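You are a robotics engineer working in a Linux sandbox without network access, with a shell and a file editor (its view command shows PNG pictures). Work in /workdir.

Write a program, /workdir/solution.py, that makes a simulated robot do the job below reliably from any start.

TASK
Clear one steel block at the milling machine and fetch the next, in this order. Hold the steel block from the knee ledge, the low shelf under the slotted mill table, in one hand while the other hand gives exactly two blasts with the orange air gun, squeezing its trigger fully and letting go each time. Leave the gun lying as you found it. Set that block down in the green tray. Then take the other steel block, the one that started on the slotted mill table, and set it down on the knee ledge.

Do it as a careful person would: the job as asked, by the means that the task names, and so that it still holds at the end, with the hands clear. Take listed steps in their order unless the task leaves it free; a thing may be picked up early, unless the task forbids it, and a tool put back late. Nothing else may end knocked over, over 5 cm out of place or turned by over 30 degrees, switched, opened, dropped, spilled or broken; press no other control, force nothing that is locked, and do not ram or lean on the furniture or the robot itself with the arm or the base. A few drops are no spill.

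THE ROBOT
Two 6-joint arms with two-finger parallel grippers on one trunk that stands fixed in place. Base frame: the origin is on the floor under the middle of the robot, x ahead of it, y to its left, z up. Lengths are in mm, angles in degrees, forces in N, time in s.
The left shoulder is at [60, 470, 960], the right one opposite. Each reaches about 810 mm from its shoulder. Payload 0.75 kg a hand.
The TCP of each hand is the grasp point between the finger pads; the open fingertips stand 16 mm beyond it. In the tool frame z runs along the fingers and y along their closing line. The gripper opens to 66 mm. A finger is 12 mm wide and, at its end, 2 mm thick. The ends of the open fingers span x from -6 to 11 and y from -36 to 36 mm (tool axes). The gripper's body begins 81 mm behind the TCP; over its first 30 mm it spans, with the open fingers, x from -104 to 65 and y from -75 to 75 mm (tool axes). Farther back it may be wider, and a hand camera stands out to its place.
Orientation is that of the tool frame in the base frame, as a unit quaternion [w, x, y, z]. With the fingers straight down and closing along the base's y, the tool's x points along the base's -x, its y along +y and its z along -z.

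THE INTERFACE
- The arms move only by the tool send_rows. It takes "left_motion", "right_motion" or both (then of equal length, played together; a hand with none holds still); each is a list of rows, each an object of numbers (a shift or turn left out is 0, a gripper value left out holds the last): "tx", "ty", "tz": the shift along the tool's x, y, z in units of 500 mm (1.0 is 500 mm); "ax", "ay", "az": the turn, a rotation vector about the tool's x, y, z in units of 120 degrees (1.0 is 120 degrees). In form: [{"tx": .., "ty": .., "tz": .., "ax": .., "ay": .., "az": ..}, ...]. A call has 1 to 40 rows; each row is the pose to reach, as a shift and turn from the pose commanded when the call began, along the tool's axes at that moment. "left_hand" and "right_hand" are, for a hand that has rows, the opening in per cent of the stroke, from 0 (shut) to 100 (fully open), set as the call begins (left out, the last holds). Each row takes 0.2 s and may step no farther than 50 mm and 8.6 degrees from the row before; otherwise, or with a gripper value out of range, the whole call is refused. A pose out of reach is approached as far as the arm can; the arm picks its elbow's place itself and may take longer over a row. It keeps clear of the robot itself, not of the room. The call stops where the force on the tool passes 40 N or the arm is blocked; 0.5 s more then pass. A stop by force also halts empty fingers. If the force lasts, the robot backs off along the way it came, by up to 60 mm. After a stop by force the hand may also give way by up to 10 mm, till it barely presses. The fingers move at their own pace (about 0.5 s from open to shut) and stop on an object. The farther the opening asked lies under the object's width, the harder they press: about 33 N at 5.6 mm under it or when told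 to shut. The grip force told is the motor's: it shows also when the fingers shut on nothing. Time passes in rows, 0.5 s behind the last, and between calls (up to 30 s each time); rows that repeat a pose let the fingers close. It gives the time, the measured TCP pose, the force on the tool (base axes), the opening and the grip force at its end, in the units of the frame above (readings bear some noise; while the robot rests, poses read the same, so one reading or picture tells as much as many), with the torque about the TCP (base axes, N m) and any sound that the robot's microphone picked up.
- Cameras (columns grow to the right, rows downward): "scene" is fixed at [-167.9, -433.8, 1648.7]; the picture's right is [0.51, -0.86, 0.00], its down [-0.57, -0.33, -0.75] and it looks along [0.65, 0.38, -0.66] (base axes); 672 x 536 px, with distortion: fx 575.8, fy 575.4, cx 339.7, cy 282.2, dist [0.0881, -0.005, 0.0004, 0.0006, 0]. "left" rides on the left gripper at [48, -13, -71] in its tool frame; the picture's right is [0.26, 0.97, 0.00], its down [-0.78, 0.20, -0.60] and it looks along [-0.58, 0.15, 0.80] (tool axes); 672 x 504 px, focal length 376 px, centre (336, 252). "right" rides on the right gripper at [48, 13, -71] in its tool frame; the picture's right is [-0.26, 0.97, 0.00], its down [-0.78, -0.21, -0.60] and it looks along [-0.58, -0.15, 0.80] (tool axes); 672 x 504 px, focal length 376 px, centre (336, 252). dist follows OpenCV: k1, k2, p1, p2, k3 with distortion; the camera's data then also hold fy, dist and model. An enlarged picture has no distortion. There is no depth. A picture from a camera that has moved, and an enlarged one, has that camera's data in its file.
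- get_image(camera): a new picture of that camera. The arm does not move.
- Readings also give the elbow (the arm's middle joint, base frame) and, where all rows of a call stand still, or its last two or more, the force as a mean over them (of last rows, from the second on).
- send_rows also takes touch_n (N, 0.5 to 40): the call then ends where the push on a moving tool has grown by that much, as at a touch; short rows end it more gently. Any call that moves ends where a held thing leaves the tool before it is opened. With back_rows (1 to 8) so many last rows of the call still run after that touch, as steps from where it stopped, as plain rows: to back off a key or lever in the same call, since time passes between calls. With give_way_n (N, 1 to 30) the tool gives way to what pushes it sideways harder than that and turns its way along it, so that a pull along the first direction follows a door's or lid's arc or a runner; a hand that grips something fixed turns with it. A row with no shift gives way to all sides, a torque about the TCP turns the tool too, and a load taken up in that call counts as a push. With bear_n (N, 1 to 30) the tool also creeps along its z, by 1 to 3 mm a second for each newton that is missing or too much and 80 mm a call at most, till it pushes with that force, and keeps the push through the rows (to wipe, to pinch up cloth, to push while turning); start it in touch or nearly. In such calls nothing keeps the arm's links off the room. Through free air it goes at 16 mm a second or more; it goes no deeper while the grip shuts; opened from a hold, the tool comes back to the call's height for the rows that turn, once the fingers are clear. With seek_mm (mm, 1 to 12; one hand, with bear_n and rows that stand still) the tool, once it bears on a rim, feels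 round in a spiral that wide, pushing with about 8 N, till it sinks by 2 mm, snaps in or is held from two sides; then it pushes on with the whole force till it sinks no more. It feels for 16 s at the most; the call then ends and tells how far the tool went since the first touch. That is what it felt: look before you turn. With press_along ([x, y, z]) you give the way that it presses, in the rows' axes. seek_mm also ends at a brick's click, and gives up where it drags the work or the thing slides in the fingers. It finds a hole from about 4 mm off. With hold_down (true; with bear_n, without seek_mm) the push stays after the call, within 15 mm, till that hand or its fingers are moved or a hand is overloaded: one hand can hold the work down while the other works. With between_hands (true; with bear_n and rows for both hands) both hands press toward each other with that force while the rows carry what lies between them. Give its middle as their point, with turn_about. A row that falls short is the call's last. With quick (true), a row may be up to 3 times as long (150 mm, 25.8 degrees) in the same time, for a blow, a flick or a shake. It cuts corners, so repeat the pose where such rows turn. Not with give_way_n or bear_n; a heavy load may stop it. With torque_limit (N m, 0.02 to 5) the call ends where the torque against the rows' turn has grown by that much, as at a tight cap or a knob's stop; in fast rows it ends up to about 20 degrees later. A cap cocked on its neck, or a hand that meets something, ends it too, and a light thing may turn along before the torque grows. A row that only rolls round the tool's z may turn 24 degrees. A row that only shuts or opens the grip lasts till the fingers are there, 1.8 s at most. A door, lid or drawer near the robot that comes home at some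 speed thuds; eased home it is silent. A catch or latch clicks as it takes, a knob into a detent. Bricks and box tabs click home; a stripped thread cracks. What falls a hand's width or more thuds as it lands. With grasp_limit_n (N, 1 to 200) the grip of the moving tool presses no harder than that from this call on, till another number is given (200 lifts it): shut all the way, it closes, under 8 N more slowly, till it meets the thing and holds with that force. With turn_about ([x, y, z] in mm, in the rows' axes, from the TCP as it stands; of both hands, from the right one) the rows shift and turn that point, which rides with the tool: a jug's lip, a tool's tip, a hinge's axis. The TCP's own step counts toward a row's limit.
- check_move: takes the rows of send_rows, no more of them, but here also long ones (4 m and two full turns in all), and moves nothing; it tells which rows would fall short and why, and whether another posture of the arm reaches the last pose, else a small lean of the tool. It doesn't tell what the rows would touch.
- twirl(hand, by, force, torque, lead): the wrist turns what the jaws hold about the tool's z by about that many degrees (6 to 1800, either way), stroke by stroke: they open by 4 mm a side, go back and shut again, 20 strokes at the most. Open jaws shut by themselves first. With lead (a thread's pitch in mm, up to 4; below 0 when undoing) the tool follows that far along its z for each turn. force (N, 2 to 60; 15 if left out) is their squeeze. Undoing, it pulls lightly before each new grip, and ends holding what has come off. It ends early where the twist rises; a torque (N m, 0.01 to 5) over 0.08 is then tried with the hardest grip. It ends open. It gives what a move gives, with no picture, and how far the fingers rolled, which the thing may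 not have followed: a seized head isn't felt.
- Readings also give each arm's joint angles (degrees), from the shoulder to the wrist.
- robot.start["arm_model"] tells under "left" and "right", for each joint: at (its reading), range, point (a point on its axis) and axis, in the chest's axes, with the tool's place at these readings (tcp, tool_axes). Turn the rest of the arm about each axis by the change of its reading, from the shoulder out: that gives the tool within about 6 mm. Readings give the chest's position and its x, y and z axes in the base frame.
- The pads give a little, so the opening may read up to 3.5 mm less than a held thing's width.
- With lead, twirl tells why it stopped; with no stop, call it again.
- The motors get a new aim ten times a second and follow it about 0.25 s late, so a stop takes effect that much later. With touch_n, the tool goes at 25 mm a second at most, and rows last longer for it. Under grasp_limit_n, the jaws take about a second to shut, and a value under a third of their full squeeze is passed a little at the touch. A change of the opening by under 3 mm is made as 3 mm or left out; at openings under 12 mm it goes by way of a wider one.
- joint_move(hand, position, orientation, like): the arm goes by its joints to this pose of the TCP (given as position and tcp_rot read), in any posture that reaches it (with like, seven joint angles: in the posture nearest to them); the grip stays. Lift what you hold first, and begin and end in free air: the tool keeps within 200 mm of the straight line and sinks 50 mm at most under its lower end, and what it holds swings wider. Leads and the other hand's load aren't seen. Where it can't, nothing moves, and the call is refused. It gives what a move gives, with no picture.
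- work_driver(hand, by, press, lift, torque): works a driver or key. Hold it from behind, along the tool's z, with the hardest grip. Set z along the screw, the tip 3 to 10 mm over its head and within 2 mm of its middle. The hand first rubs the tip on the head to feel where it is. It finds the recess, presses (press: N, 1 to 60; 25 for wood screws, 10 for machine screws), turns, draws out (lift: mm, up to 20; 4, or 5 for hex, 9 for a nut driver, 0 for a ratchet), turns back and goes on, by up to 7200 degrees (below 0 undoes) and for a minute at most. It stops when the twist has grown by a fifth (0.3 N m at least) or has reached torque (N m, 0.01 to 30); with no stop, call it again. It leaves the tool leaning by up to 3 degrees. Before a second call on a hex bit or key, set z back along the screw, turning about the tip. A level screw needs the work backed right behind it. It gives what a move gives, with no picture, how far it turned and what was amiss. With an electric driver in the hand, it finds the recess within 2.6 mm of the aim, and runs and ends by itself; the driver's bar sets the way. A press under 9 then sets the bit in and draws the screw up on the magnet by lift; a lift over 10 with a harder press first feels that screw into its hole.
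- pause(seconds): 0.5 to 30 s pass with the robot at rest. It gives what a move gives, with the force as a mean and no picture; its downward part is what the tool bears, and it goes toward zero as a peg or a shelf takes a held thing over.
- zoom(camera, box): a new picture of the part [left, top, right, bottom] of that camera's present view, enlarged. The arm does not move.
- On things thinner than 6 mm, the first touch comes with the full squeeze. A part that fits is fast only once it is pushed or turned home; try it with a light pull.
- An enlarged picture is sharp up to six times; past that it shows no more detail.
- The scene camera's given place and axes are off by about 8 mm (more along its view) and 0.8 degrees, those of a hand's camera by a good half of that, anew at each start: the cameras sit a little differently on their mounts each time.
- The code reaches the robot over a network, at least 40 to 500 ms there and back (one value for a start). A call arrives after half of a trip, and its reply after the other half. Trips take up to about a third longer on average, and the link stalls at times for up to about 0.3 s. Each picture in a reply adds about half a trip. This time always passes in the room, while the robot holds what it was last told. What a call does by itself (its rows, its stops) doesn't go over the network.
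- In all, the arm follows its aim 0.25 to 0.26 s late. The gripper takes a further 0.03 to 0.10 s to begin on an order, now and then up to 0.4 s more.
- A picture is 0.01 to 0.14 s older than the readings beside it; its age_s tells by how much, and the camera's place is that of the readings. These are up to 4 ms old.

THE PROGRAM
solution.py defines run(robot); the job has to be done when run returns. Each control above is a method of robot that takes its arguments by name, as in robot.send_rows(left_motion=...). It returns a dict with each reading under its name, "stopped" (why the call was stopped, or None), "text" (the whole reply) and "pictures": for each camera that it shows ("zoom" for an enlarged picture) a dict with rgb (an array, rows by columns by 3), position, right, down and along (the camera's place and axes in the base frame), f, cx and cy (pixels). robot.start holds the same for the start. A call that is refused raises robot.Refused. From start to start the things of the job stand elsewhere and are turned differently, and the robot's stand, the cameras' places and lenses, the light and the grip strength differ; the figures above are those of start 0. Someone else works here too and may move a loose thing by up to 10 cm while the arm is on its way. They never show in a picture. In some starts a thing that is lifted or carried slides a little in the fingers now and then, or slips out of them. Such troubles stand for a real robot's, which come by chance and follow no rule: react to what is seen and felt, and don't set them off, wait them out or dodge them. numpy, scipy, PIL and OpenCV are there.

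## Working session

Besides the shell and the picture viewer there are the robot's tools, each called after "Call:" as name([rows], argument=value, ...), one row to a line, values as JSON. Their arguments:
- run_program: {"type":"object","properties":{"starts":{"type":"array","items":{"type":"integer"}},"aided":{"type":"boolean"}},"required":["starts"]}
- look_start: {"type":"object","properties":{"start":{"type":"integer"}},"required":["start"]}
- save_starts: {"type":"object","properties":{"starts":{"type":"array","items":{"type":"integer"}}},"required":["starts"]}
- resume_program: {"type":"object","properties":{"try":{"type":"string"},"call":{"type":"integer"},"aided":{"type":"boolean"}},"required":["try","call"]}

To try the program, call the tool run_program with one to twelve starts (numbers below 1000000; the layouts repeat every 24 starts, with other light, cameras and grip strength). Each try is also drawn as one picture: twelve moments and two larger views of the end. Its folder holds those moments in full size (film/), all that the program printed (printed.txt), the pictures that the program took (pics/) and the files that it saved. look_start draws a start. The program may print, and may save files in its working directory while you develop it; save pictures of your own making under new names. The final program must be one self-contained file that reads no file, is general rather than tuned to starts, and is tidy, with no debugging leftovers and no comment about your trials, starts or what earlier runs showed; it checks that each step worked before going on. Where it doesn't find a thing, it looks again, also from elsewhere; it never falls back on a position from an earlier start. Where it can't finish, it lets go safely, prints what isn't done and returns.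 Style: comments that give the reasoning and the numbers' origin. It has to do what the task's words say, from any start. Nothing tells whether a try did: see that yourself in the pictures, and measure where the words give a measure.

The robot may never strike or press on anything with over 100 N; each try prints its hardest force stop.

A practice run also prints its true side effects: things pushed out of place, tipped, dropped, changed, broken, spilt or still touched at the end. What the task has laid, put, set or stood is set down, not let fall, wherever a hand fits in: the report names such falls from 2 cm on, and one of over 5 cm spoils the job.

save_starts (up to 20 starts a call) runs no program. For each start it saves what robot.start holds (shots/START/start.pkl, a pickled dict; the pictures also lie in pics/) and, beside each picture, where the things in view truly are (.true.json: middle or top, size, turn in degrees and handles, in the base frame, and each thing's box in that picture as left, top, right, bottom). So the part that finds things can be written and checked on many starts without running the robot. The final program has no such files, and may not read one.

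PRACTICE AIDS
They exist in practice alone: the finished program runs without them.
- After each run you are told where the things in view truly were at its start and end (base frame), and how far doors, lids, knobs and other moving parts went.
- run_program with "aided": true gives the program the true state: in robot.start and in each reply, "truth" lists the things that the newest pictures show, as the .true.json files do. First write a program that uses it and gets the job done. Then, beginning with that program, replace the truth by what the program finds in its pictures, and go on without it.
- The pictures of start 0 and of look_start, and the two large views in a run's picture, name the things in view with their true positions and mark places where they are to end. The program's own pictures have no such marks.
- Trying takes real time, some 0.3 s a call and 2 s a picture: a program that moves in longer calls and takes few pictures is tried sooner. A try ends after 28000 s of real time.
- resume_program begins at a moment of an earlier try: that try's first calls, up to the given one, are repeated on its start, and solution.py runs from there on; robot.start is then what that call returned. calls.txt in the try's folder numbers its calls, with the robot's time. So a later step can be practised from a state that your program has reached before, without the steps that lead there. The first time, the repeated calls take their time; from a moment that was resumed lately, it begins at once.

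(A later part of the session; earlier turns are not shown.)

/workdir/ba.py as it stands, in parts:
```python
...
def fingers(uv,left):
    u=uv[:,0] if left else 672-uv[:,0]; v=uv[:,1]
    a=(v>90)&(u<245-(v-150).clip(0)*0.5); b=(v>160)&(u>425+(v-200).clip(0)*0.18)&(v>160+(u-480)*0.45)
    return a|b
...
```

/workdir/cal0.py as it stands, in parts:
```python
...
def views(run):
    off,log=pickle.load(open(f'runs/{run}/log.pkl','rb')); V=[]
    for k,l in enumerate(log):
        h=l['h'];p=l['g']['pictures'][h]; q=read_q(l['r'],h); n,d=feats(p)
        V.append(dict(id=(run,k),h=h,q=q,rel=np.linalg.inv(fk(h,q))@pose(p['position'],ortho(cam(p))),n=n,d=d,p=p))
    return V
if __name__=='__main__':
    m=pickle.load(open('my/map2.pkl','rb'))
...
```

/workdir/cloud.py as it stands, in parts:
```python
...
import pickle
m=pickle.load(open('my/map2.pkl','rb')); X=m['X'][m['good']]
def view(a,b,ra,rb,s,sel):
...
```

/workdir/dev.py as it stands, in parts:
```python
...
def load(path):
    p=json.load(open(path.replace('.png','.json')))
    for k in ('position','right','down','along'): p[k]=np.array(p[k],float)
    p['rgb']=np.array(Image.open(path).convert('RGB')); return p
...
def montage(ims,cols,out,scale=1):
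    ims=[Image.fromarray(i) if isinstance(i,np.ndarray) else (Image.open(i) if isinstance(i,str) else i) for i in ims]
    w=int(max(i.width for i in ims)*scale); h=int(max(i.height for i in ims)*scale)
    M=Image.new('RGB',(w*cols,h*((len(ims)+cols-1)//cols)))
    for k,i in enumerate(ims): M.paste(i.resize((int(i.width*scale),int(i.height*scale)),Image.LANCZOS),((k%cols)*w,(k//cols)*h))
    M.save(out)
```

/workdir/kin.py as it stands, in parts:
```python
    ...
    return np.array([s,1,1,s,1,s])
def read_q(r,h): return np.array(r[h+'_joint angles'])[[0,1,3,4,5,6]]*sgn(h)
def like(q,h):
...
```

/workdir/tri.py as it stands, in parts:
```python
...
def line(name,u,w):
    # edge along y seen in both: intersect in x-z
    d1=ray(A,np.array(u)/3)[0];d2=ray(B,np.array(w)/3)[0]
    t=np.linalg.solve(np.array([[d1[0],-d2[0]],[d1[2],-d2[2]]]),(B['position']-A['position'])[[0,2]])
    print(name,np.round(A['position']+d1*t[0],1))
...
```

View /workdir/start0/pics/000_scene.png

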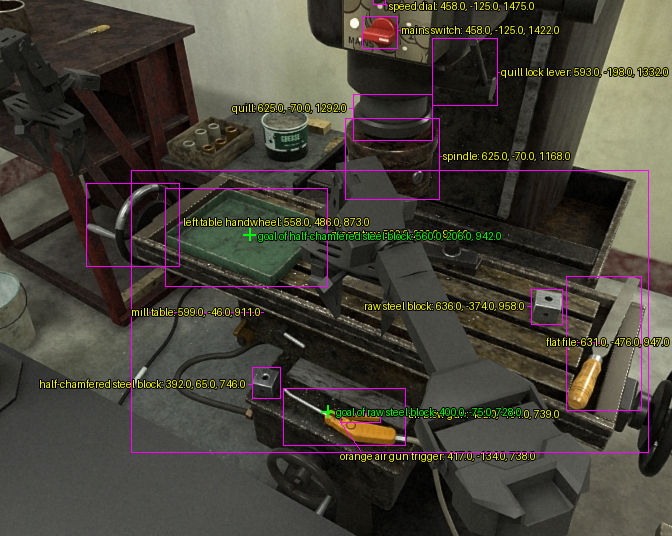

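```bash
cd /workdir && cat > /tmp/m.py <<'E'
from dev import *
import pickle
off,log=pickle.load(open('runs/005_start0/log.pkl','rb'))
ims=[]
for k,l in enumerate(log):
    im=Image.fromarray(l['g']['pictures'][l['h']]['rgb']); ImageDraw.Draw(im).text((5,5),str(k),fill='yellow',font_size=40); ims.append(im)
montage(ims,6,'my/m005.png',0.45)
E
PYTHONPATH=. python /tmp/m.py; cat shots/0/pics/000_scene.true.json | head -c 3000
```

```text
{"time_s": 0.0, "things": [{"name": "half-chamfered steel block", "centre": [392.0, 65.0, 746.0], "size": [42.0, 42.0, 36.0], "yaw": -76.0, "tilt": 0, "foot_top_z": [728.0, 764.0], "box": [252, 367, 280, 398]}, {"name": "orange air gun trigger", "centre": [417.0, -134.0, 738.0], "handles": [[426.0, -148.0, 738.0]], "moves": "turns", "axis": [0.0, 0.0, -1.0], "pivot": [400.0, -100.0, 738.0], "now": -0.0, "shut_open": [0.0, 14.0], "box": [340, 413, 380, 422]}, {"name": "green tray", "top": [560.0, 206.0, 942.0], "size": [240.0, 180.0], "yaw": -91.0}, {"name": "raw steel block", "centre": [636.0, -374.0, 958.0], "size": [42.0, 42.0, 36.0], "yaw": -77.0, "tilt": 0, "foot_top_z": [940.0, 976.0], "box": [531, 289, 562, 324]}, {"name": "mill knee ledge", "top": [400.0, -75.0, 728.0], "size": [320.0, 90.0], "yaw": -90.0}, {"name": "left table handwheel", "centre": [558.0, 486.0, 873.0], "handles": [[474.0, 552.0, 891.0]], "moves": "turns", "axis": [0.0, -1.0, 0.0], "pivot": [560.0, 493.0, 872.0], "now": 0.0, "shut_open": [0.0, 360.0], "box": [86, 183, 179, 266]}, {"name": "mains switch", "centre": [458.0, -125.0, 1422.0], "handles": [[451.0, -125.0, 1422.0]], "moves": "turns", "axis": [1.0, 0.0, 0.0], "pivot": [465.0, -125.0, 1422.0], "now": 90.0, "shut_open": [0.0, 90.0], "box": [362, 16, 397, 48]}, {"name": "spindle", "centre": [625.0, -70.0, 1168.0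], "moves": "turns", "axis": [0.0, 0.0, -1.0], "pivot": [625.0, -70.0, 1170.0], "now": 0.0, "shut_open": [0.0, 360.0], "box": [345, 118, 439, 199]}, {"name": "quill lock lever", "centre": [593.0, -198.0, 1332.0], "handles": [[535.0, -217.0, 1390.0]], "moves": "turns", "axis": [0.0, -1.0, 0.0], "pivot": [600.0, -215.0, 1325.0], "now": 0.0, "shut_open": [0.0, 80.0], "box": [432, 38, 497, 105]}, {"name": "green tray", "centre": [560.0, 206.0, 954.0], "size": [260.0, 200.0, 28.0], "yaw": -90.0, "tilt": 0, "foot_top_z": [940.0, 968.0], "box": [165, 188, 327, 286]}, {"name": "saddle lock lever", "centre": [463.0, -272.0, 805.0], "handles": [[433.0, -272.0, 837.0]], "moves": "turns", "axis": [1.0, 0.0, 0.0], "pivot": [470.0, -272.0, 795.0], "now": 0.0, "shut_open": [0.0, 70.0]}, {"name": "quill", "centre": [625.0, -70.0, 1292.0], "moves": "slides", "axis": [0.0, 0.0, -1.0], "now": -0.0, "shut_open": [0.0, 60.0], "box": [353, 94, 432, 140]}, {"name": "speed dial", "centre": [458.0, -125.0, 1475.0], "handles": [[451.0, -125.0, 1475.0]], "moves": "turns", "axis": [1.0, 0.0, 0.0], "pivot": [465.0, -125.0, 1475.0], "now": 0.0, "shut_open": [-50.0, 50.0], "box": [373, -1, 385, 4]}, {"name": "mill table", "centre": [599.0, -46.0, 911.0], "moves": "slides", "axis": [0.0, -1.0, 0.0], "now": 0.0, "shut_open": [-60.0, 60.0], "box": [131, 170, 648, 452]}, {"name": "air blow gun", "centre": [402.0, -101.0, 739.0], "size": [256.0, 57.0, 22.0], "yaw": -94.0, "tilt": 0, "foot_top_z": [728.0, 750.0], "box": [283, 388, 405, 445]}, {"name": "flat file", "centre": [631.0, -476.0, 947.0], "size": [28.0, 355.0, 28.0], "yaw": -94.0, "tilTraceback (most recent call last):
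  File "/tmp/m.py", line 1, in <module>
    from dev import *
  File "/workdir/dev.py", line 1, in <module>
    import json, numpy as np, cv2
ModuleNotFoundError: No module named 'cv2'
```

View /workdir/my/m005.png

```text
The path /workdir/my/m005.png does not exist. Please provide a valid path.
```

```bash
cd /workdir && echo $PYTHONPATH; cp /tmp/m.py m_.py; python m_.py
```

```text
(no output)
```

View /workdir/my/m005.png

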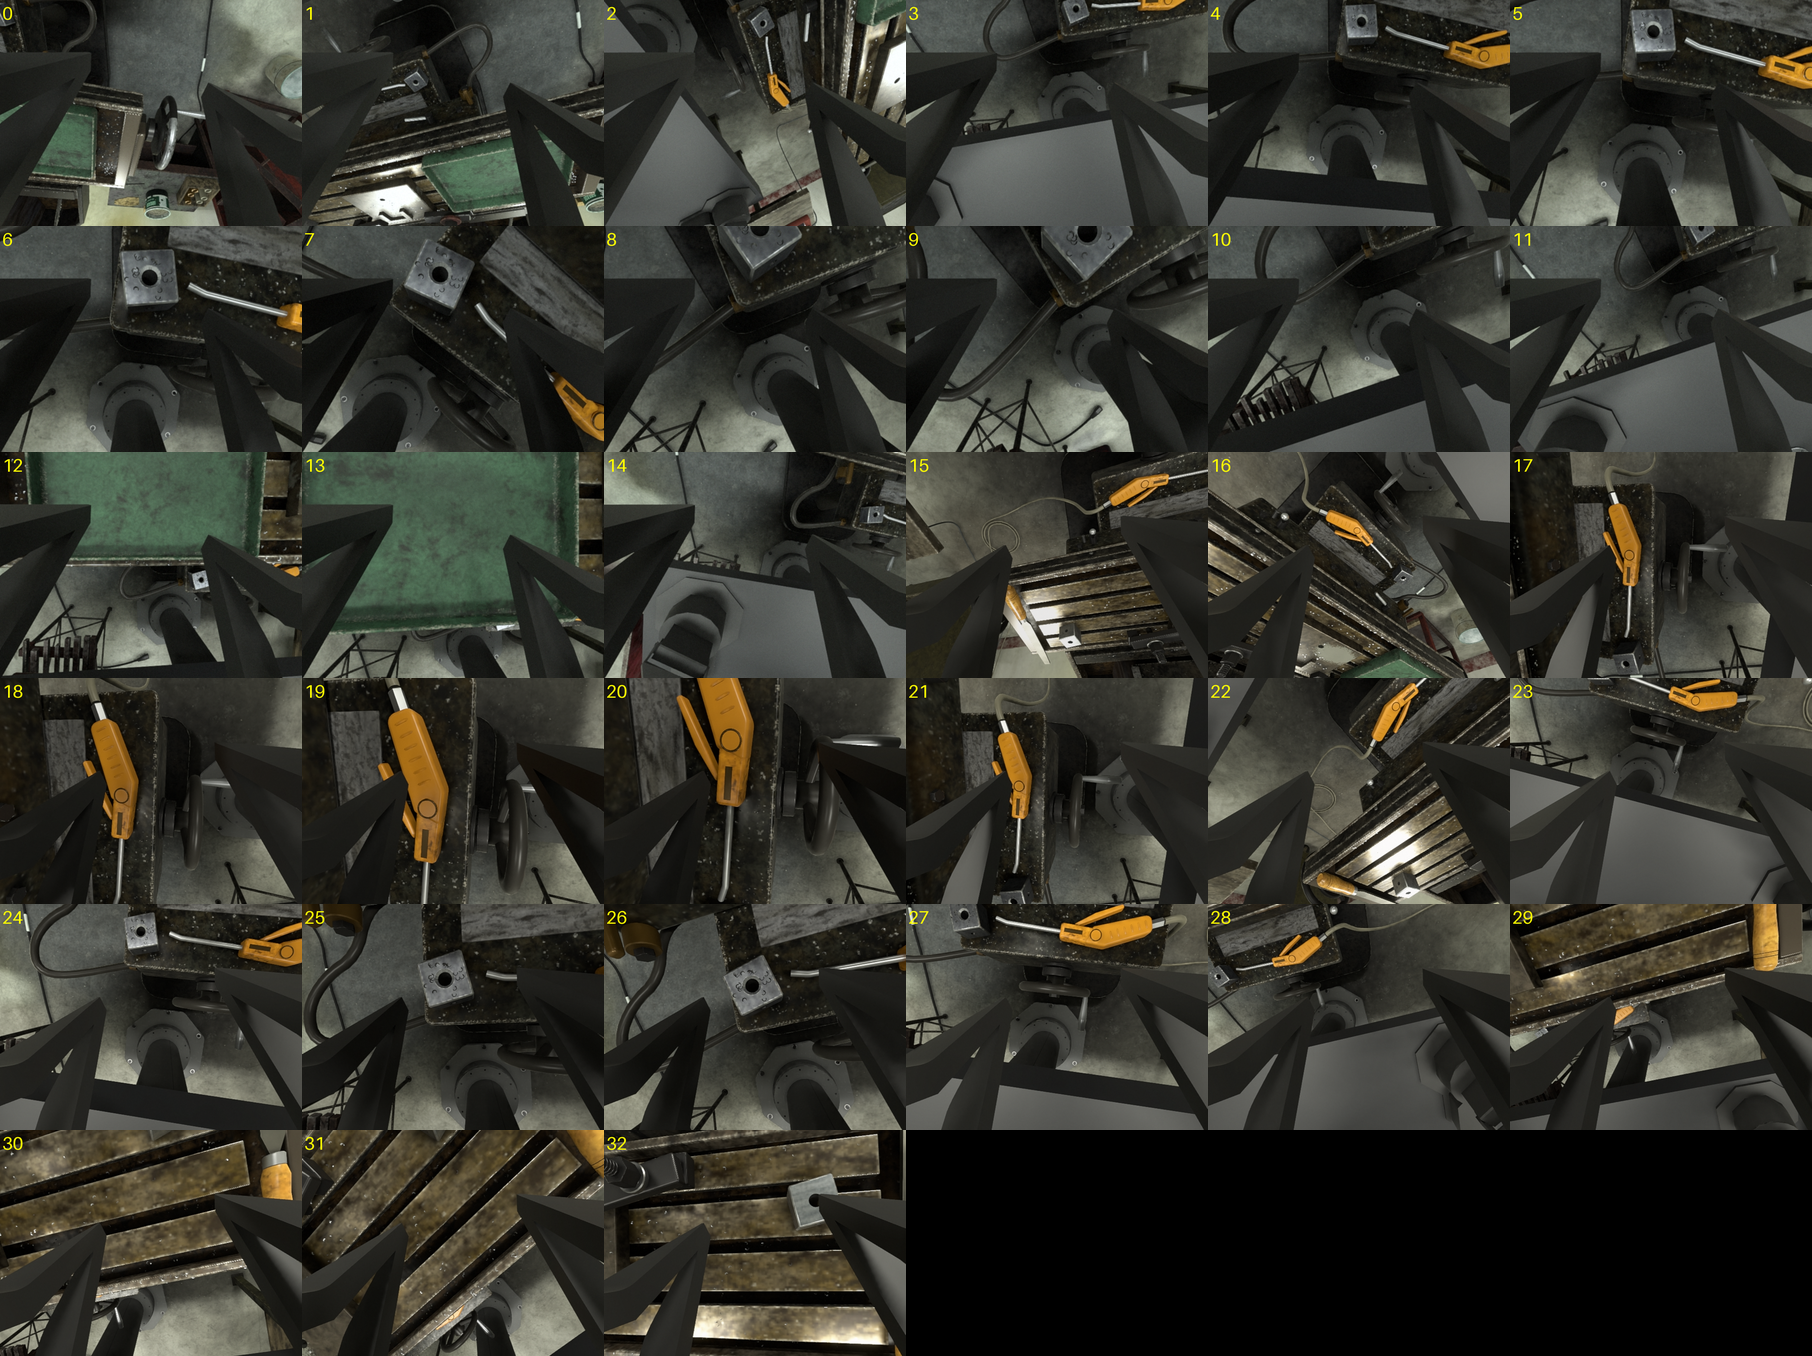

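```bash
cd /workdir && cat > rect.py <<'E'
from dev import *
import pickle,glob
m=pickle.load(open('my/map2.pkl','rb'))
def rectify(rgb,R,C,f,cx,cy,z,x0,x1,y0,y1,s):
    # picture: up = +x, left = +y
    K=np.array([[f,0,cx-.5],[0,f,cy-.5],[0,0,1]])
    A=np.array([[0,-1/s,x1-C[0]],[-1/s,0,y1-C[1]],[0,0,z-C[2]]])
    return cv2.warpPerspective(rgb,K@R.T@A,(int((y1-y0)*s),int((x1-x0)*s)),flags=cv2.INTER_LINEAR|cv2.WARP_INVERSE_MAP)
def grid(im,x0,x1,y0,y1,s,step,g=0.6):
    im=Image.fromarray((255*(im/255.)**g).astype(np.uint8)); d=ImageDraw.Draw(im)
    for x in range(x0,x1,step):
        d.text((2,(x1-x)*s-5),str(x),fill='yellow')
        for y in range(y0,y1,step):
            u,v=(y1-y)*s,(x1-x)*s; d.line([u-2,v,u+2,v],fill='cyan'); d.line([u,v-2,u,v+2],fill='cyan')
    for y in range(y0,y1,step): d.text(((y1-y)*s-8,2),str(y),fill='yellow')
    return im
if __name__=='__main__':
    off,log=pickle.load(open('runs/005_start0/log.pkl','rb'))
    ims=[]
    for k in (19,20,27):
        p=log[k]['g']['pictures'][log[k]['h']]; i=m['tags'].index(('005_start0',k)); print(k,m['C'][i])
        W=(340,470,-260,110,4)
        ims.append(grid(rectify(p['rgb'],m['R'][i],m['C'][i],p['f'],p['cx'],p['cy'],739,*W),*W,20))
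    montage(ims,1,'my/g.png')
    X=m['X'][m['good']] if m['good'].dtype==bool else m['X'][m['good']]
    k=(X[:,0]>443)&(X[:,0]<480)&(X[:,1]>-210)&(X[:,1]<45)&(X[:,2]<760)&(X[:,2]>700); print('strip z',np.percentile(X[k,2],[10,25,50,75,90]),k.sum())
    k=(X[:,0]>355)&(X[:,0]<435)&(X[:,1]>-60)&(X[:,1]<30)&(X[:,2]<760)&(X[:,2]>700); print('ledge z',np.percentile(X[k,2],[10,25,50,75,90]),k.sum())
    B=[]
    for s in range(28):
        st=pickle.load(open(f'shots/{s}/start.pkl','rb')); T={}
        for f in glob.glob(f'shots/{s}/pics/*.true.json'):
            for t in json.load(open(f))['things']:
                if 'centre' in t: T[t['name']]=t
        b=T.get('raw steel block'); print(s,st['chest position'],b and (b['centre'][:2],b['yaw']),end=' | ')
E
python rect.py
```

```text
19 [ 339.63477268 -173.74193983  882.12511992]
20 [ 341.04558212 -118.72548902  879.40003009]
27 [ 294.12840348 -102.70995611 1018.74031013]
strip z [730.01108641 730.19146439 730.36407674 730.55091067 730.76839705] 628
ledge z [727.47748975 727.73080206 727.85871727 728.02427704 728.76113308] 589
0 [-0.0, -0.1, 960.1] ([636.0, -374.0], -77.0) | 1 [0.1, -0.0, 959.9] ([633.0, -313.0], -175.0) | 2 [-0.1, -0.2, 960.1] ([685.0, -364.0], 105.0) | 3 [0.2, 0.0, 960.1] ([593.0, -322.0], -82.0) | 4 [0.2, 0.2, 959.9] ([557.0, -283.0], 3.0) | 5 [-0.0, 0.1, 960.0] ([555.0, -390.0], -178.0) | 6 [-0.1, -0.1, 960.0] ([556.0, -238.0], 9.0) | 7 [-0.0, -0.1, 960.1] ([623.0, -333.0], -55.0) | 8 [-0.0, 0.1, 960.2] ([617.0, -328.0], -43.0) | 9 [0.0, -0.1, 959.9] ([625.0, -307.0], 59.0) | 10 [0.0, -0.0, 959.9] ([505.0, -262.0], 150.0) | 11 [-0.0, 0.0, 960.0] ([625.0, -391.0], -173.0) | 12 [0.1, -0.0, 960.0] ([505.0, -307.0], -38.0) | 13 [0.1, -0.1, 960.0] ([506.0, -275.0], -46.0) | 14 [0.1, -0.1, 959.9] ([550.0, -406.0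], 104.0) | 15 [-0.0, -0.2, 959.9] ([560.0, -299.0], -127.0) | 16 [-0.0, -0.1, 959.9] ([661.0, -284.0], 75.0) | 17 [0.1, 0.0, 960.0] ([561.0, -256.0], -161.0) | 18 [-0.0, -0.0, 959.8] ([693.0, -324.0], -19.0) | 19 [0.0, 0.1, 960.1] ([633.0, -377.0], -99.0) | 20 [0.0, -0.0, 960.3] ([634.0, -339.0], -170.0) | 21 [-0.0, 0.1, 959.8] ([567.0, -236.0], -18.0) | 22 [-0.0, -0.1, 959.9] ([568.0, -250.0], -45.0) | 23 [0.1, 0.1, 959.9] ([558.0, -409.0], -9.0) | 24 [0.2, -0.0, 960.0] ([636.0, -374.0], -77.0) | 25 [0.1, 0.1, 960.2] ([633.0, -313.0], -175.0) | 26 [-0.0, -0.1, 960.0] ([685.0, -364.0], 105.0) | 27 [0.0, 0.1, 959.8] ([593.0, -322.0], -82.0) | 
```

View /workdir/my/g.png

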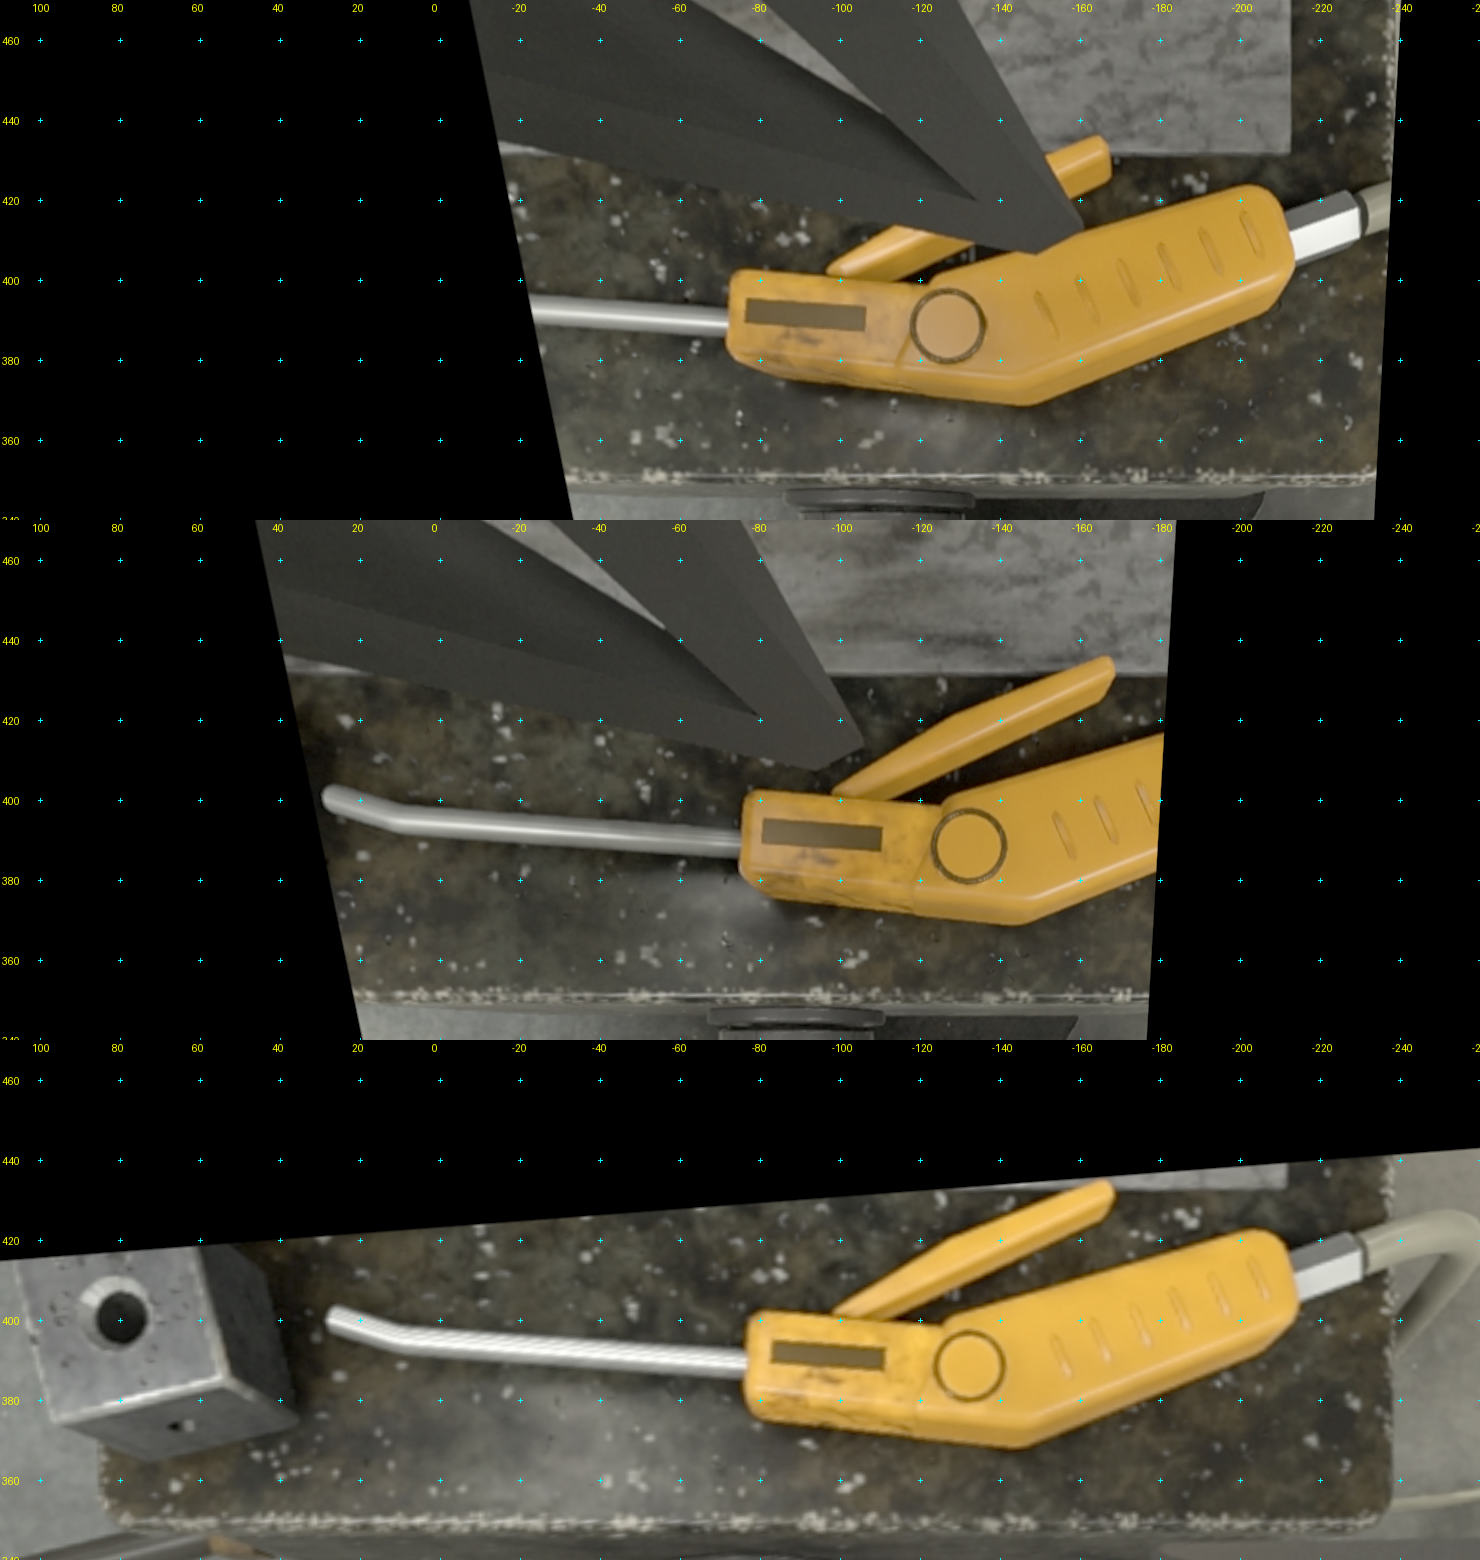

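```bash
mkdir -p /workdir/src && cd /workdir/src && cat > a_geometry.py <<'E'
"""Blow off a steel block at the milling machine, put it in the tray and fetch the next.

The hand cameras first calibrate both arms and find the machine. The left hand then holds the
block from the knee ledge before the nozzle while the right hand squeezes the air gun where it
lies, so that the gun never has to be laid back. The left hand sets its block in the tray and
the right hand brings the other one from the mill table to the ledge.

Lengths are in mm, angles in degrees; poses are 4 x 4 matrices in the base frame.
"""
import itertools
import math

import cv2
import numpy as np
from scipy.optimize import minimize
from scipy.spatial import cKDTree
from scipy.spatial.transform import Rotation


class Trouble(Exception):
    """A step did not work; the text says which."""


class Stopped(Trouble):
    """The robot ended a move early: it met something, or lost what it held."""


# ------------------------------------------------------------------------------------ geometry

def turn(axis, degrees):
    """Rotation about the axis 'x', 'y' or 'z'."""
    i, j = {'x': (1, 2), 'y': (2, 0), 'z': (0, 1)}[axis]
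    c, s = math.cos(math.radians(degrees)), math.sin(math.radians(degrees))
    R = np.eye(3)
    R[i, i], R[i, j], R[j, i], R[j, j] = c, -s, s, c
    return R


def pose(position, R=np.eye(3)):
    T = np.eye(4)
    T[:3, :3], T[:3, 3] = R, position
    return T


def flat(x, y, z, yaw=0):
    """Pose of something that lies level."""
    return pose((x, y, z), turn('z', yaw))


def nudge(six):
    """A small pose change from a rotation vector and a shift."""
    return pose(six[3:], cv2.Rodrigues(np.radians(six[:3]))[0])


def difference(A, B):
    """Rotation vector and shift, in the axes of A, that lead from A to B."""
    D = np.linalg.inv(A) @ B
    return np.r_[Rotation.from_matrix(D[:3, :3]).as_rotvec(degrees=True), D[:3, 3]]


def gap(A, B):
    """Distance and angle between two poses."""
    six = difference(A, B)
    return np.linalg.norm(six[3:]), np.linalg.norm(six[:3])


def apply(T, points):
    return np.asarray(points, float) @ T[:3, :3].T + T[:3, 3]


def put(T, x=None, y=None, z=None):
    """The same pose with some of its coordinates replaced."""
    return pose([old if new is None else new for old, new in zip(T[:3, 3], (x, y, z))], T[:3, :3])


def back(T, distance):
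    """The tool drawn back along its fingers."""
    return T @ pose((0, 0, -distance))


def aim(heading, lean, roll=0, sway=0):
    """Fingers down, leaning their tips toward the heading; with roll 0 the camera looks that way."""
    return turn('z', heading) @ turn('x', sway) @ turn('y', 180 - lean) @ turn('z', roll)


def shell(x, y, z, step=12):
    """Points on the faces of a box."""
    axes = [np.linspace(a, b, math.ceil(abs(b - a) / step) + 1) for a, b in (x, y, z)]
    points = np.stack(np.meshgrid(*axes, indexing='ij'), -1)
    outer = np.ones(points.shape[:3], bool)
    outer[1:-1, 1:-1, 1:-1] = False
    return points[outer]


# ----------------------------------------------------------------------------------- the robot

# Link lengths and joint ranges are those of robot.start["arm_model"]. Of the seven angles read,
# the third is always 0; the left arm counts its three rolling joints the other way round.
SHOULDER = {'left': np.array([60., 470, 960]), 'right': np.array([60., -470, 960])}
SIGNS = {'left': np.array([-1, 1, 1, -1, 1, -1]), 'right': np.ones(6)}
UPPER_ARM, FOREARM, HAND = np.array([60., 0, 300]), 300, 200
STROKE = 66
# 8 degrees inside the ranges leave room for the joints' errors. The elbow stays bent by 15 and
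# the wrist by 12 degrees, since a straight one swings its neighbours round for a small step.
LOWEST = np.array([-167, -96, 26, -167, 12, -167])
HIGHEST = np.array([167, 64, 170, 167, 120, 167])


def links(side, q):
    """Poses of the elbow, the forearm's end, the wrist and the tool for six joint angles."""
    upper = turn('z', q[0]) @ turn('y', q[1])
    elbow = pose(SHOULDER[side] + upper @ UPPER_ARM, upper @ turn('y', q[2]))
    forearm = elbow @ pose((0, 0, FOREARM), turn('z', q[3]))
    wrist = forearm @ pose((0, 0, 0), turn('y', q[4]))
    return elbow, forearm, wrist, wrist @ pose((0, 0, HAND), turn('z', q[5]))


def forward(side, q):
    return links(side, q)[3]


def solve(side, T):
    """Joint angles (elbow up, wrist bent down) for a tool pose, or None if it is out of reach."""
    wrist = back(T, HAND)[:3, 3] - SHOULDER[side]
    reach, upper = np.linalg.norm(wrist), np.linalg.norm(UPPER_ARM)
    if not 50 < reach < upper + FOREARM:
        return None
    crank = math.atan2(UPPER_ARM[0], UPPER_ARM[2])
    at_shoulder = math.acos((upper ** 2 + reach ** 2 - FOREARM ** 2) / (2 * upper * reach))
    at_elbow = math.acos((upper ** 2 + FOREARM ** 2 - reach ** 2) / (2 * upper * FOREARM))
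    arm = np.degrees([math.atan2(wrist[1], wrist[0]),
                      math.acos(wrist[2] / reach) - at_shoulder - crank,
                      math.pi - at_elbow + crank])
    M = (turn('z', arm[0]) @ turn('y', arm[1] + arm[2])).T @ T[:3, :3]
    hand = np.degrees([math.atan2(M[1, 2], M[0, 2]),
                       math.atan2(math.hypot(M[0, 2], M[1, 2]), M[2, 2]),
                       math.atan2(M[2, 1], -M[2, 0])])
    q = np.r_[arm, hand]
    return q if (q >= LOWEST).all() and (q <= HIGHEST).all() else None


# A row may step 50 mm and 8.6 degrees; about half of that is kept for the friction's play.
STEP_MM, STEP_DEG = 24, 5


def swing(side, start, end):
    """Rows of joint angles that lead evenly from one posture to another."""
    count = max(1, math.ceil(np.abs(end - start).max() / STEP_DEG))
    while True:
        path = np.linspace(start, end, count + 1)
        poses = [forward(side, q) for q in path]
        excess = max(max(mm / STEP_MM, deg / STEP_DEG) for mm, deg in map(gap, poses, poses[1:]))
        if excess <= 1:
            return list(path[1:])
        count = math.ceil(count * excess)


def trace(side, poses, step=STEP_MM):
    """Rows of joint angles along straight lines through the poses, or None if the arm can't."""
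    path = []
    for A, B in zip(poses, poses[1:]):
        six, (mm, deg) = difference(A, B), gap(A, B)
        count = max(1, math.ceil(max(mm / step, deg / STEP_DEG)))
        for k in range(1, count + 1):
            q = solve(side, A @ nudge(six * k / count))
            if q is None or (path and np.abs(q - path[-1]).max() > 20):  # the wrist would flip
                return None
            path.append(q)
    return path


# The arm's outline, from the gripper's data sheet and pictures of it. In tool axes: the fingers'
# rail, its housing, the bracket with the box that stands out at -x, and the camera at +x.
GRIPPER = np.vstack([shell((-19, 19), (-75, 75), (-97, -81)),
                     shell((-32, 32), (-45, 45), (-97, -88)),
                     shell((-65, 18), (-20, 20), (-135, -97), 20),
                     shell((-21, 21), (-21, 21), (-23, 0)) @ turn('y', 25).T + (-82.5, 0, -104.6),
                     shell((42, 65), (-25, 25), (-88, -64))])
LINKS = (shell((-16, 16), (-20, 20), (0, 200), 40),    # in the axes of the elbow,
         shell((-20, 20), (-36, 36), (-100, 18), 25),  # of the forearm's end
         shell((-45, 20), (-26, 26), (-18, 68), 25))   # and of the wrist


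def finger_corners(opening, sign):
    """Corners of the wedge that one finger makes, tip first, in tool axes."""
    return np.array([(x, sign * (opening / 2 + y), z)
                     for xs, ys, z in (((-4, 8), (0, 3), 16), ((-20, 26), (0, 19), -45))
                     for x in xs for y in ys])


class Arm:
    """One arm, moved by true joint angles: the readings plus the offsets that the cameras found."""

    # A joint stays put until its command has crossed a band of friction. The band is added to
    # the command at each reversal; these are about 3/4 of the widths measured by moving each
    # joint to and fro, since too much would overshoot while too little is made up by settle().
    PLAY = np.array([0.3, 1.6, 0.6, 0.3, 0.3, 0.3])
    # What is left between reading and command is sag under weight, up to about these angles.
    MOST_SAG = np.array([1.5, 5, 4, 4, 5, 3])

    def __init__(self, robot, side):
        self.robot, self.side = robot, side
        self.offsets, self.slack, self.sag = np.zeros(6), np.zeros(6), np.zeros(6)
        self.command = None  # the last pose commanded, from which the next rows count
        self.load = None     # pose of the held block in tool axes
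        self.note(robot.start)

    def note(self, reply):
        self.reading = np.delete(reply[self.side + '_joint angles'], 2) * SIGNS[self.side]
        self.opening = reply[self.side + '_gripper_width']

    @property
    def joints(self):
        return self.reading + self.offsets

    @property
    def tool(self):
        return forward(self.side, self.joints)

    def anchor(self):
        """Command the pose that the arm has: at first and after a stop the command is not known."""
        q = self.reading - self.sag
        T = forward(self.side, q)
        self.note(self.robot.joint_move(
            hand=self.side, position=T[:3, 3].tolist(),
            orientation=np.roll(Rotation.from_matrix(T[:3, :3]).as_quat(), 1).tolist(),
            like=np.insert(q * SIGNS[self.side], 2, 0).tolist()))
        self.command, self.slack = T, np.zeros(6)

    def send(self, poses, **more):
        """One call of send_rows, in its units of 120 degrees and 500 mm."""
        keys, units = ('ax', 'ay', 'az', 'tx', 'ty', 'tz'), np.repeat([120, 500], 3)
        rows = [dict(zip(keys, (difference(self.command, T) / units).tolist())) for T in poses]
        reply = self.robot.send_rows(**{self.side + '_motion': rows}, **more)
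        self.note(reply)
        self.command = poses[-1]
        if reply['stopped']:
            self.command = None
            raise Stopped(f"the {self.side} arm was stopped: {reply['stopped']}")
        return reply

    def follow(self, path):
        """Run through rows of true joint angles."""
        if self.command is None:
            self.anchor()
        last = self.joints
        for first in range(0, len(path), 40):
            poses = []
            for q in path[first:first + 40]:
                # The whole band is crossed within the first 0.15 degrees of a new direction.
                self.slack = np.clip(self.slack - 12 * (q - last), -self.PLAY / 2, self.PLAY / 2)
                last = q
                poses.append(forward(self.side, q - self.offsets - self.sag - self.slack))
            self.send(poses)
            self.sag = np.clip(self.sag + self.joints - last, -self.MOST_SAG, self.MOST_SAG)

    def glide(self, *poses, step=STEP_MM):
        path = trace(self.side, [self.tool, *poses], step)
        if path is None:
            raise Trouble(f'the {self.side} arm cannot reach a pose')
        self.follow(path)

    def settle(self, T, within=1.5, step=8):
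        """Go slowly to a pose and correct until the readings agree with it."""
        for _ in range(6):
            self.glide(T, step=step)
            mm, deg = gap(self.tool, T)
            if mm < within and deg < within:
                return

    def grip(self, opening):
        """Move the fingers alone; the row lasts until they have arrived or met something."""
        if self.command is None:
            self.anchor()
        return self.send([self.command], **{self.side + '_hand': 100 * opening / STROKE})


E
cat > b_views.py <<'E'
# ------------------------------------------------------------------- pictures and calibration

class View:
    """A picture from a hand camera, with the camera's pose and the picture's SIFT features."""

    def __init__(self, arm):
        picture = arm.robot.get_image(camera=arm.side)['pictures'][arm.side]
        self.side, self.reading, self.rgb = arm.side, arm.reading, np.asarray(picture['rgb'])
        # OpenCV puts pixel centres on whole numbers, the camera's data half a pixel farther.
        self.K = np.array([[picture['f'], 0, picture['cx'] - 0.5],
                           [0, picture['f'], picture['cy'] - 0.5], [0, 0, 1]])
        axes = np.column_stack([picture[name] for name in ('right', 'down', 'along')])
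        self.camera = pose(picture['position'], Rotation.from_matrix(axes).as_matrix())
        self.mount = np.linalg.inv(forward(arm.side, arm.reading)) @ self.camera

        # What rides with the hand is blanked out; the rim covers the mount's error of 3 mm.
        riders = [finger_corners(arm.opening, sign) for sign in (-1, 1)]
        if arm.load is not None:
            riders.append(apply(arm.load, shell((-24, 24), (-24, 24), (-22, 22), 48)))
        hidden = np.zeros(self.rgb.shape[:2], np.uint8)
        for corners in riders:
            outline = self.pixels(apply(self.camera @ np.linalg.inv(self.mount), corners))
            cv2.fillConvexPoly(hidden, cv2.convexHull(outline.astype(np.int32)), 1)
        self.free = 1 - cv2.dilate(hidden, np.ones((25, 25), np.uint8))

        # The machine is dark, so the shadows are lifted and weak features are let in.
        grey = (255 * (cv2.cvtColor(self.rgb, cv2.COLOR_RGB2GRAY) / 255) ** 0.6).astype(np.uint8)
        sift = cv2.SIFT_create(nfeatures=1500, contrastThreshold=0.015)
        keys, found = sift.detectAndCompute(grey, self.free)
        found = np.zeros((0, 128), np.float32) if found is None else found
        spots = np.array([key.pt for key in keys]).reshape(-1, 2) - 0.25  # SIFT's own bias
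        self.rays = np.c_[spots, np.ones(len(spots))] @ np.linalg.inv(self.K).T
        self.features = np.sqrt(found / np.maximum(found.sum(1, keepdims=True), 1))

    def pixels(self, points):
        seen = apply(np.linalg.inv(self.camera), points) @ self.K.T
        return seen[..., :2] / np.maximum(seen[..., 2:], 1)

    def corrected(self, error):
        """The camera's pose for six joint offsets and six errors of its mount."""
        return forward(self.side, self.reading + error[:6]) @ self.mount @ nudge(error[6:])

    def shared_rays(self, other):
        """Rays of up to 60 features that both pictures show (mutual best, with Lowe's ratio)."""
        if min(len(self.rays), len(other.rays)) < 20:
            return None
        unlike = 2 - 2 * self.features @ other.features.T
        mine, theirs = np.arange(len(unlike)), unlike.argmin(1)
        mutual, best = unlike.argmin(0)[theirs] == mine, unlike[mine, theirs]
        unlike[mine, theirs] = 4
        good = np.flatnonzero(mutual & (best < 0.8 ** 2 * unlike.min(1)))
        if len(good) < 15:
            return None
        good = good[np.linspace(0, len(good) - 1, min(60, len(good))).astype(int)]
        return self.rays[good], other.rays[theirs[good]]


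class Calibration:
    """Finds the errors of the joints and camera mounts that make all pictures agree.

    The readings are off by degrees, which is centimetres at the ledge. But two rays to the same
    feature must meet, and the arms' known links give the scale, so no marker is needed.
    """

    # Spreads to expect: of the six joint offsets, of the mount's turn and shift, and of the flex
    # that is left in each single picture, as found by comparing readings with true poses.
    ARM = np.array([0.6, 0.6, 0.6, 1.5, 1.5, 2.2, 0.25, 0.25, 0.25, 3, 3, 3])
    FLEX = np.array([0.05, 0.05, 0.05, 0.4, 0.4, 0.4])

    def __init__(self):
        self.views, self.pairs = [], []
        self.state = np.zeros(24)  # left arm, right arm, then each picture, in units of the spreads

    def columns(self, side):
        return slice(0, 12) if side == 'left' else slice(12, 24)

    def error(self, side):
        return self.state[self.columns(side)] * self.ARM

    def add(self, view):
        for index, other in enumerate(self.views):
            rays = view.shared_rays(other)
            if rays is not None:
                self.pairs.append((len(self.views), index, *rays))
        self.views.append(view)
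        self.state = np.r_[self.state, np.zeros(6)]

    def place_cameras(self):
        for view, flex in zip(self.views, self.state[24:].reshape(-1, 6)):
            view.camera = view.corrected(self.error(view.side)) @ nudge(flex * self.FLEX)

    def slopes(self, index):
        """How each unknown turns (in radians) and shifts one camera, in base axes."""
        view = self.views[index]
        error = self.error(view.side)
        here, local = view.corrected(error), np.zeros((6, len(self.state)))
        local[:, self.columns(view.side)] = np.transpose(
            [difference(here, view.corrected(error + change)) for change in np.diag(self.ARM)])
        local[:, 24 + 6 * index:30 + 6 * index] = np.diag(self.FLEX)
        return np.vstack([here[:3, :3] @ np.radians(local[:3]), here[:3, :3] @ local[3:]])

    def refine(self, scales):
        """Gauss-Newton steps on the rays' misses in pixels; misses beyond the scale fade out.

        Returns how many pairs of rays then meet within a pixel.
        """
        slopes = [self.slopes(index) for index in range(len(self.views))]
        for scale in scales:
            self.place_cameras()
            normal, gradient, meeting = np.eye(len(self.state)), self.state.copy(), 0
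            for i, j, rays_i, rays_j in self.pairs:
                A, B = self.views[i].camera, self.views[j].camera
                a, b, base = rays_i @ A[:3, :3].T, rays_j @ B[:3, :3].T, B[:3, 3] - A[:3, 3]
                if np.linalg.norm(base) < 20:  # too near each other to tell anything
                    continue
                ta, tb, ab = np.cross(base, a), np.cross(base, b), np.cross(a, b)
                to_pixels = self.views[i].K[0, 0] / np.sqrt((ta ** 2 + tb ** 2).sum(1))
                miss = to_pixels * (ta * b).sum(1)
                J = to_pixels[:, None] * (np.c_[np.cross(tb, a), -ab] @ slopes[i]
                                          + np.c_[np.cross(b, ta), ab] @ slopes[j])
                weight = 1 / (max(scale, 1) * (1 + (miss / scale) ** 2)) ** 2
                normal += J.T @ (J * weight[:, None])
                gradient += J.T @ (weight * miss)
                meeting += (np.abs(miss) < 1).sum()
            self.state -= np.linalg.solve(normal, gradient)
        self.place_cameras()
        return meeting


E
cd .. && python - <<'E'
import pickle
exec(open('src/a_geometry.py').read())
for s in range(28):
    st=pickle.load(open(f'shots/{s}/start.pkl','rb'))
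    o=[]
    for h in SHOULDER:
        q=np.delete(st[h+'_joint angles'],2)*SIGNS[h]; r=solve(h,forward(h,q)); o.append((forward(h,q)[:3,3].round().tolist(), None if r is None else float(np.abs(r-q).max().round(2)), int(q[4])))
    print(s,o)
E
```

```text
0 [([397.0, 470.0, 1123.0], 0.0, 102), ([303.0, -183.0, 1128.0], 0.0, 104)]
1 [([397.0, 470.0, 1124.0], 0.0, 102), ([306.0, -285.0, 1128.0], 0.0, 102)]
2 [([397.0, 469.0, 1123.0], 0.0, 102), ([279.0, -219.0, 1129.0], 0.0, 103)]
3 [([289.0, 26.0, 1065.0], 0.0, 107), ([368.0, -293.0, 1068.0], 0.0, 91)]
4 [([278.0, 82.0, 1126.0], 0.0, 112), ([299.0, -191.0, 1128.0], 0.0, 104)]
5 [([283.0, 70.0, 1125.0], 0.0, 115), ([274.0, -224.0, 1165.0], 0.0, 110)]
6 [([398.0, 470.0, 1123.0], 0.0, 102), ([286.0, -210.0, 1128.0], 0.0, 103)]
7 [([397.0, 470.0, 1124.0], 0.0, 102), ([302.0, -290.0, 1129.0], 0.0, 102)]
8 [([284.0, 58.0, 1126.0], 0.0, 118), ([315.0, -276.0, 1128.0], 0.0, 102)]
9 [([286.0, 54.0, 1126.0], None, 120), ([301.0, -187.0, 1128.0], 0.0, 104)]
10 [([397.0, 471.0, 1122.0], 0.0, 102), ([309.0, -174.0, 1127.0], 0.0, 105)]
11 [([398.0, 471.0, 1123.0], 0.0, 102), ([295.0, -196.0, 1128.0], 0.0, 104)]
12 [([397.0, 469.0, 1123.0], 0.0, 102), ([305.0, -181.0, 1127.0], 0.0, 105)]
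13 [([276.0, 90.0, 1126.0], 0.0, 111), ([300.0, -189.0, 1127.0], 0.0, 104)]
14 [([301.0, 470.0, 1157.0], 0.0, 108), ([300.0, -292.0, 1161.0], 0.0, 109)]
15 [([284.0, 63.0, 1126.0], 0.0, 117), ([294.0, -198.0, 1128.0], 0.0, 104)]
16 [([283.0, 68.0, 1066.0], 0.0, 100), ([314.0, -164.0, 1067.0], 0.0, 94)]
17 [([284.0, 63.0, 1126.0], 0.0, 116), ([298.0, -191.0, 1128.0], 0.0, 104)]
18 [([276.0, 89.0, 1149.0], 0.0, 118), ([313.0, -167.0, 1127.0], 0.0, 106)]
19 [([286.0, 52.0, 1125.0], None, 121), ([285.0, -211.0, 1128.0], 0.0, 103)]
20 [([283.0, 65.0, 1126.0], 0.0, 116), ([302.0, -184.0, 1151.0], 0.0, 109)]
21 [([280.0, 78.0, 1126.0], 0.0, 113), ([297.0, -193.0, 1128.0], 0.0, 104)]
22 [([283.0, 68.0, 1127.0], 0.0, 115), ([298.0, -192.0, 1128.0], 0.0, 104)]
23 [([280.0, 78.0, 1126.0], 0.0, 113), ([305.0, -180.0, 1128.0], 0.0, 105)]
24 [([397.0, 470.0, 1124.0], 0.0, 102), ([323.0, -267.0, 1129.0], 0.0, 103)]
25 [([300.0, 470.0, 1158.0], 0.0, 108), ([295.0, -297.0, 1186.0], 0.0, 114)]
26 [([282.0, 73.0, 1126.0], 0.0, 114), ([305.0, -180.0, 1128.0], 0.0, 105)]
27 [([284.0, 62.0, 1066.0], 0.0, 100), ([343.0, -240.0, 1068.0], 0.0, 92)]
```

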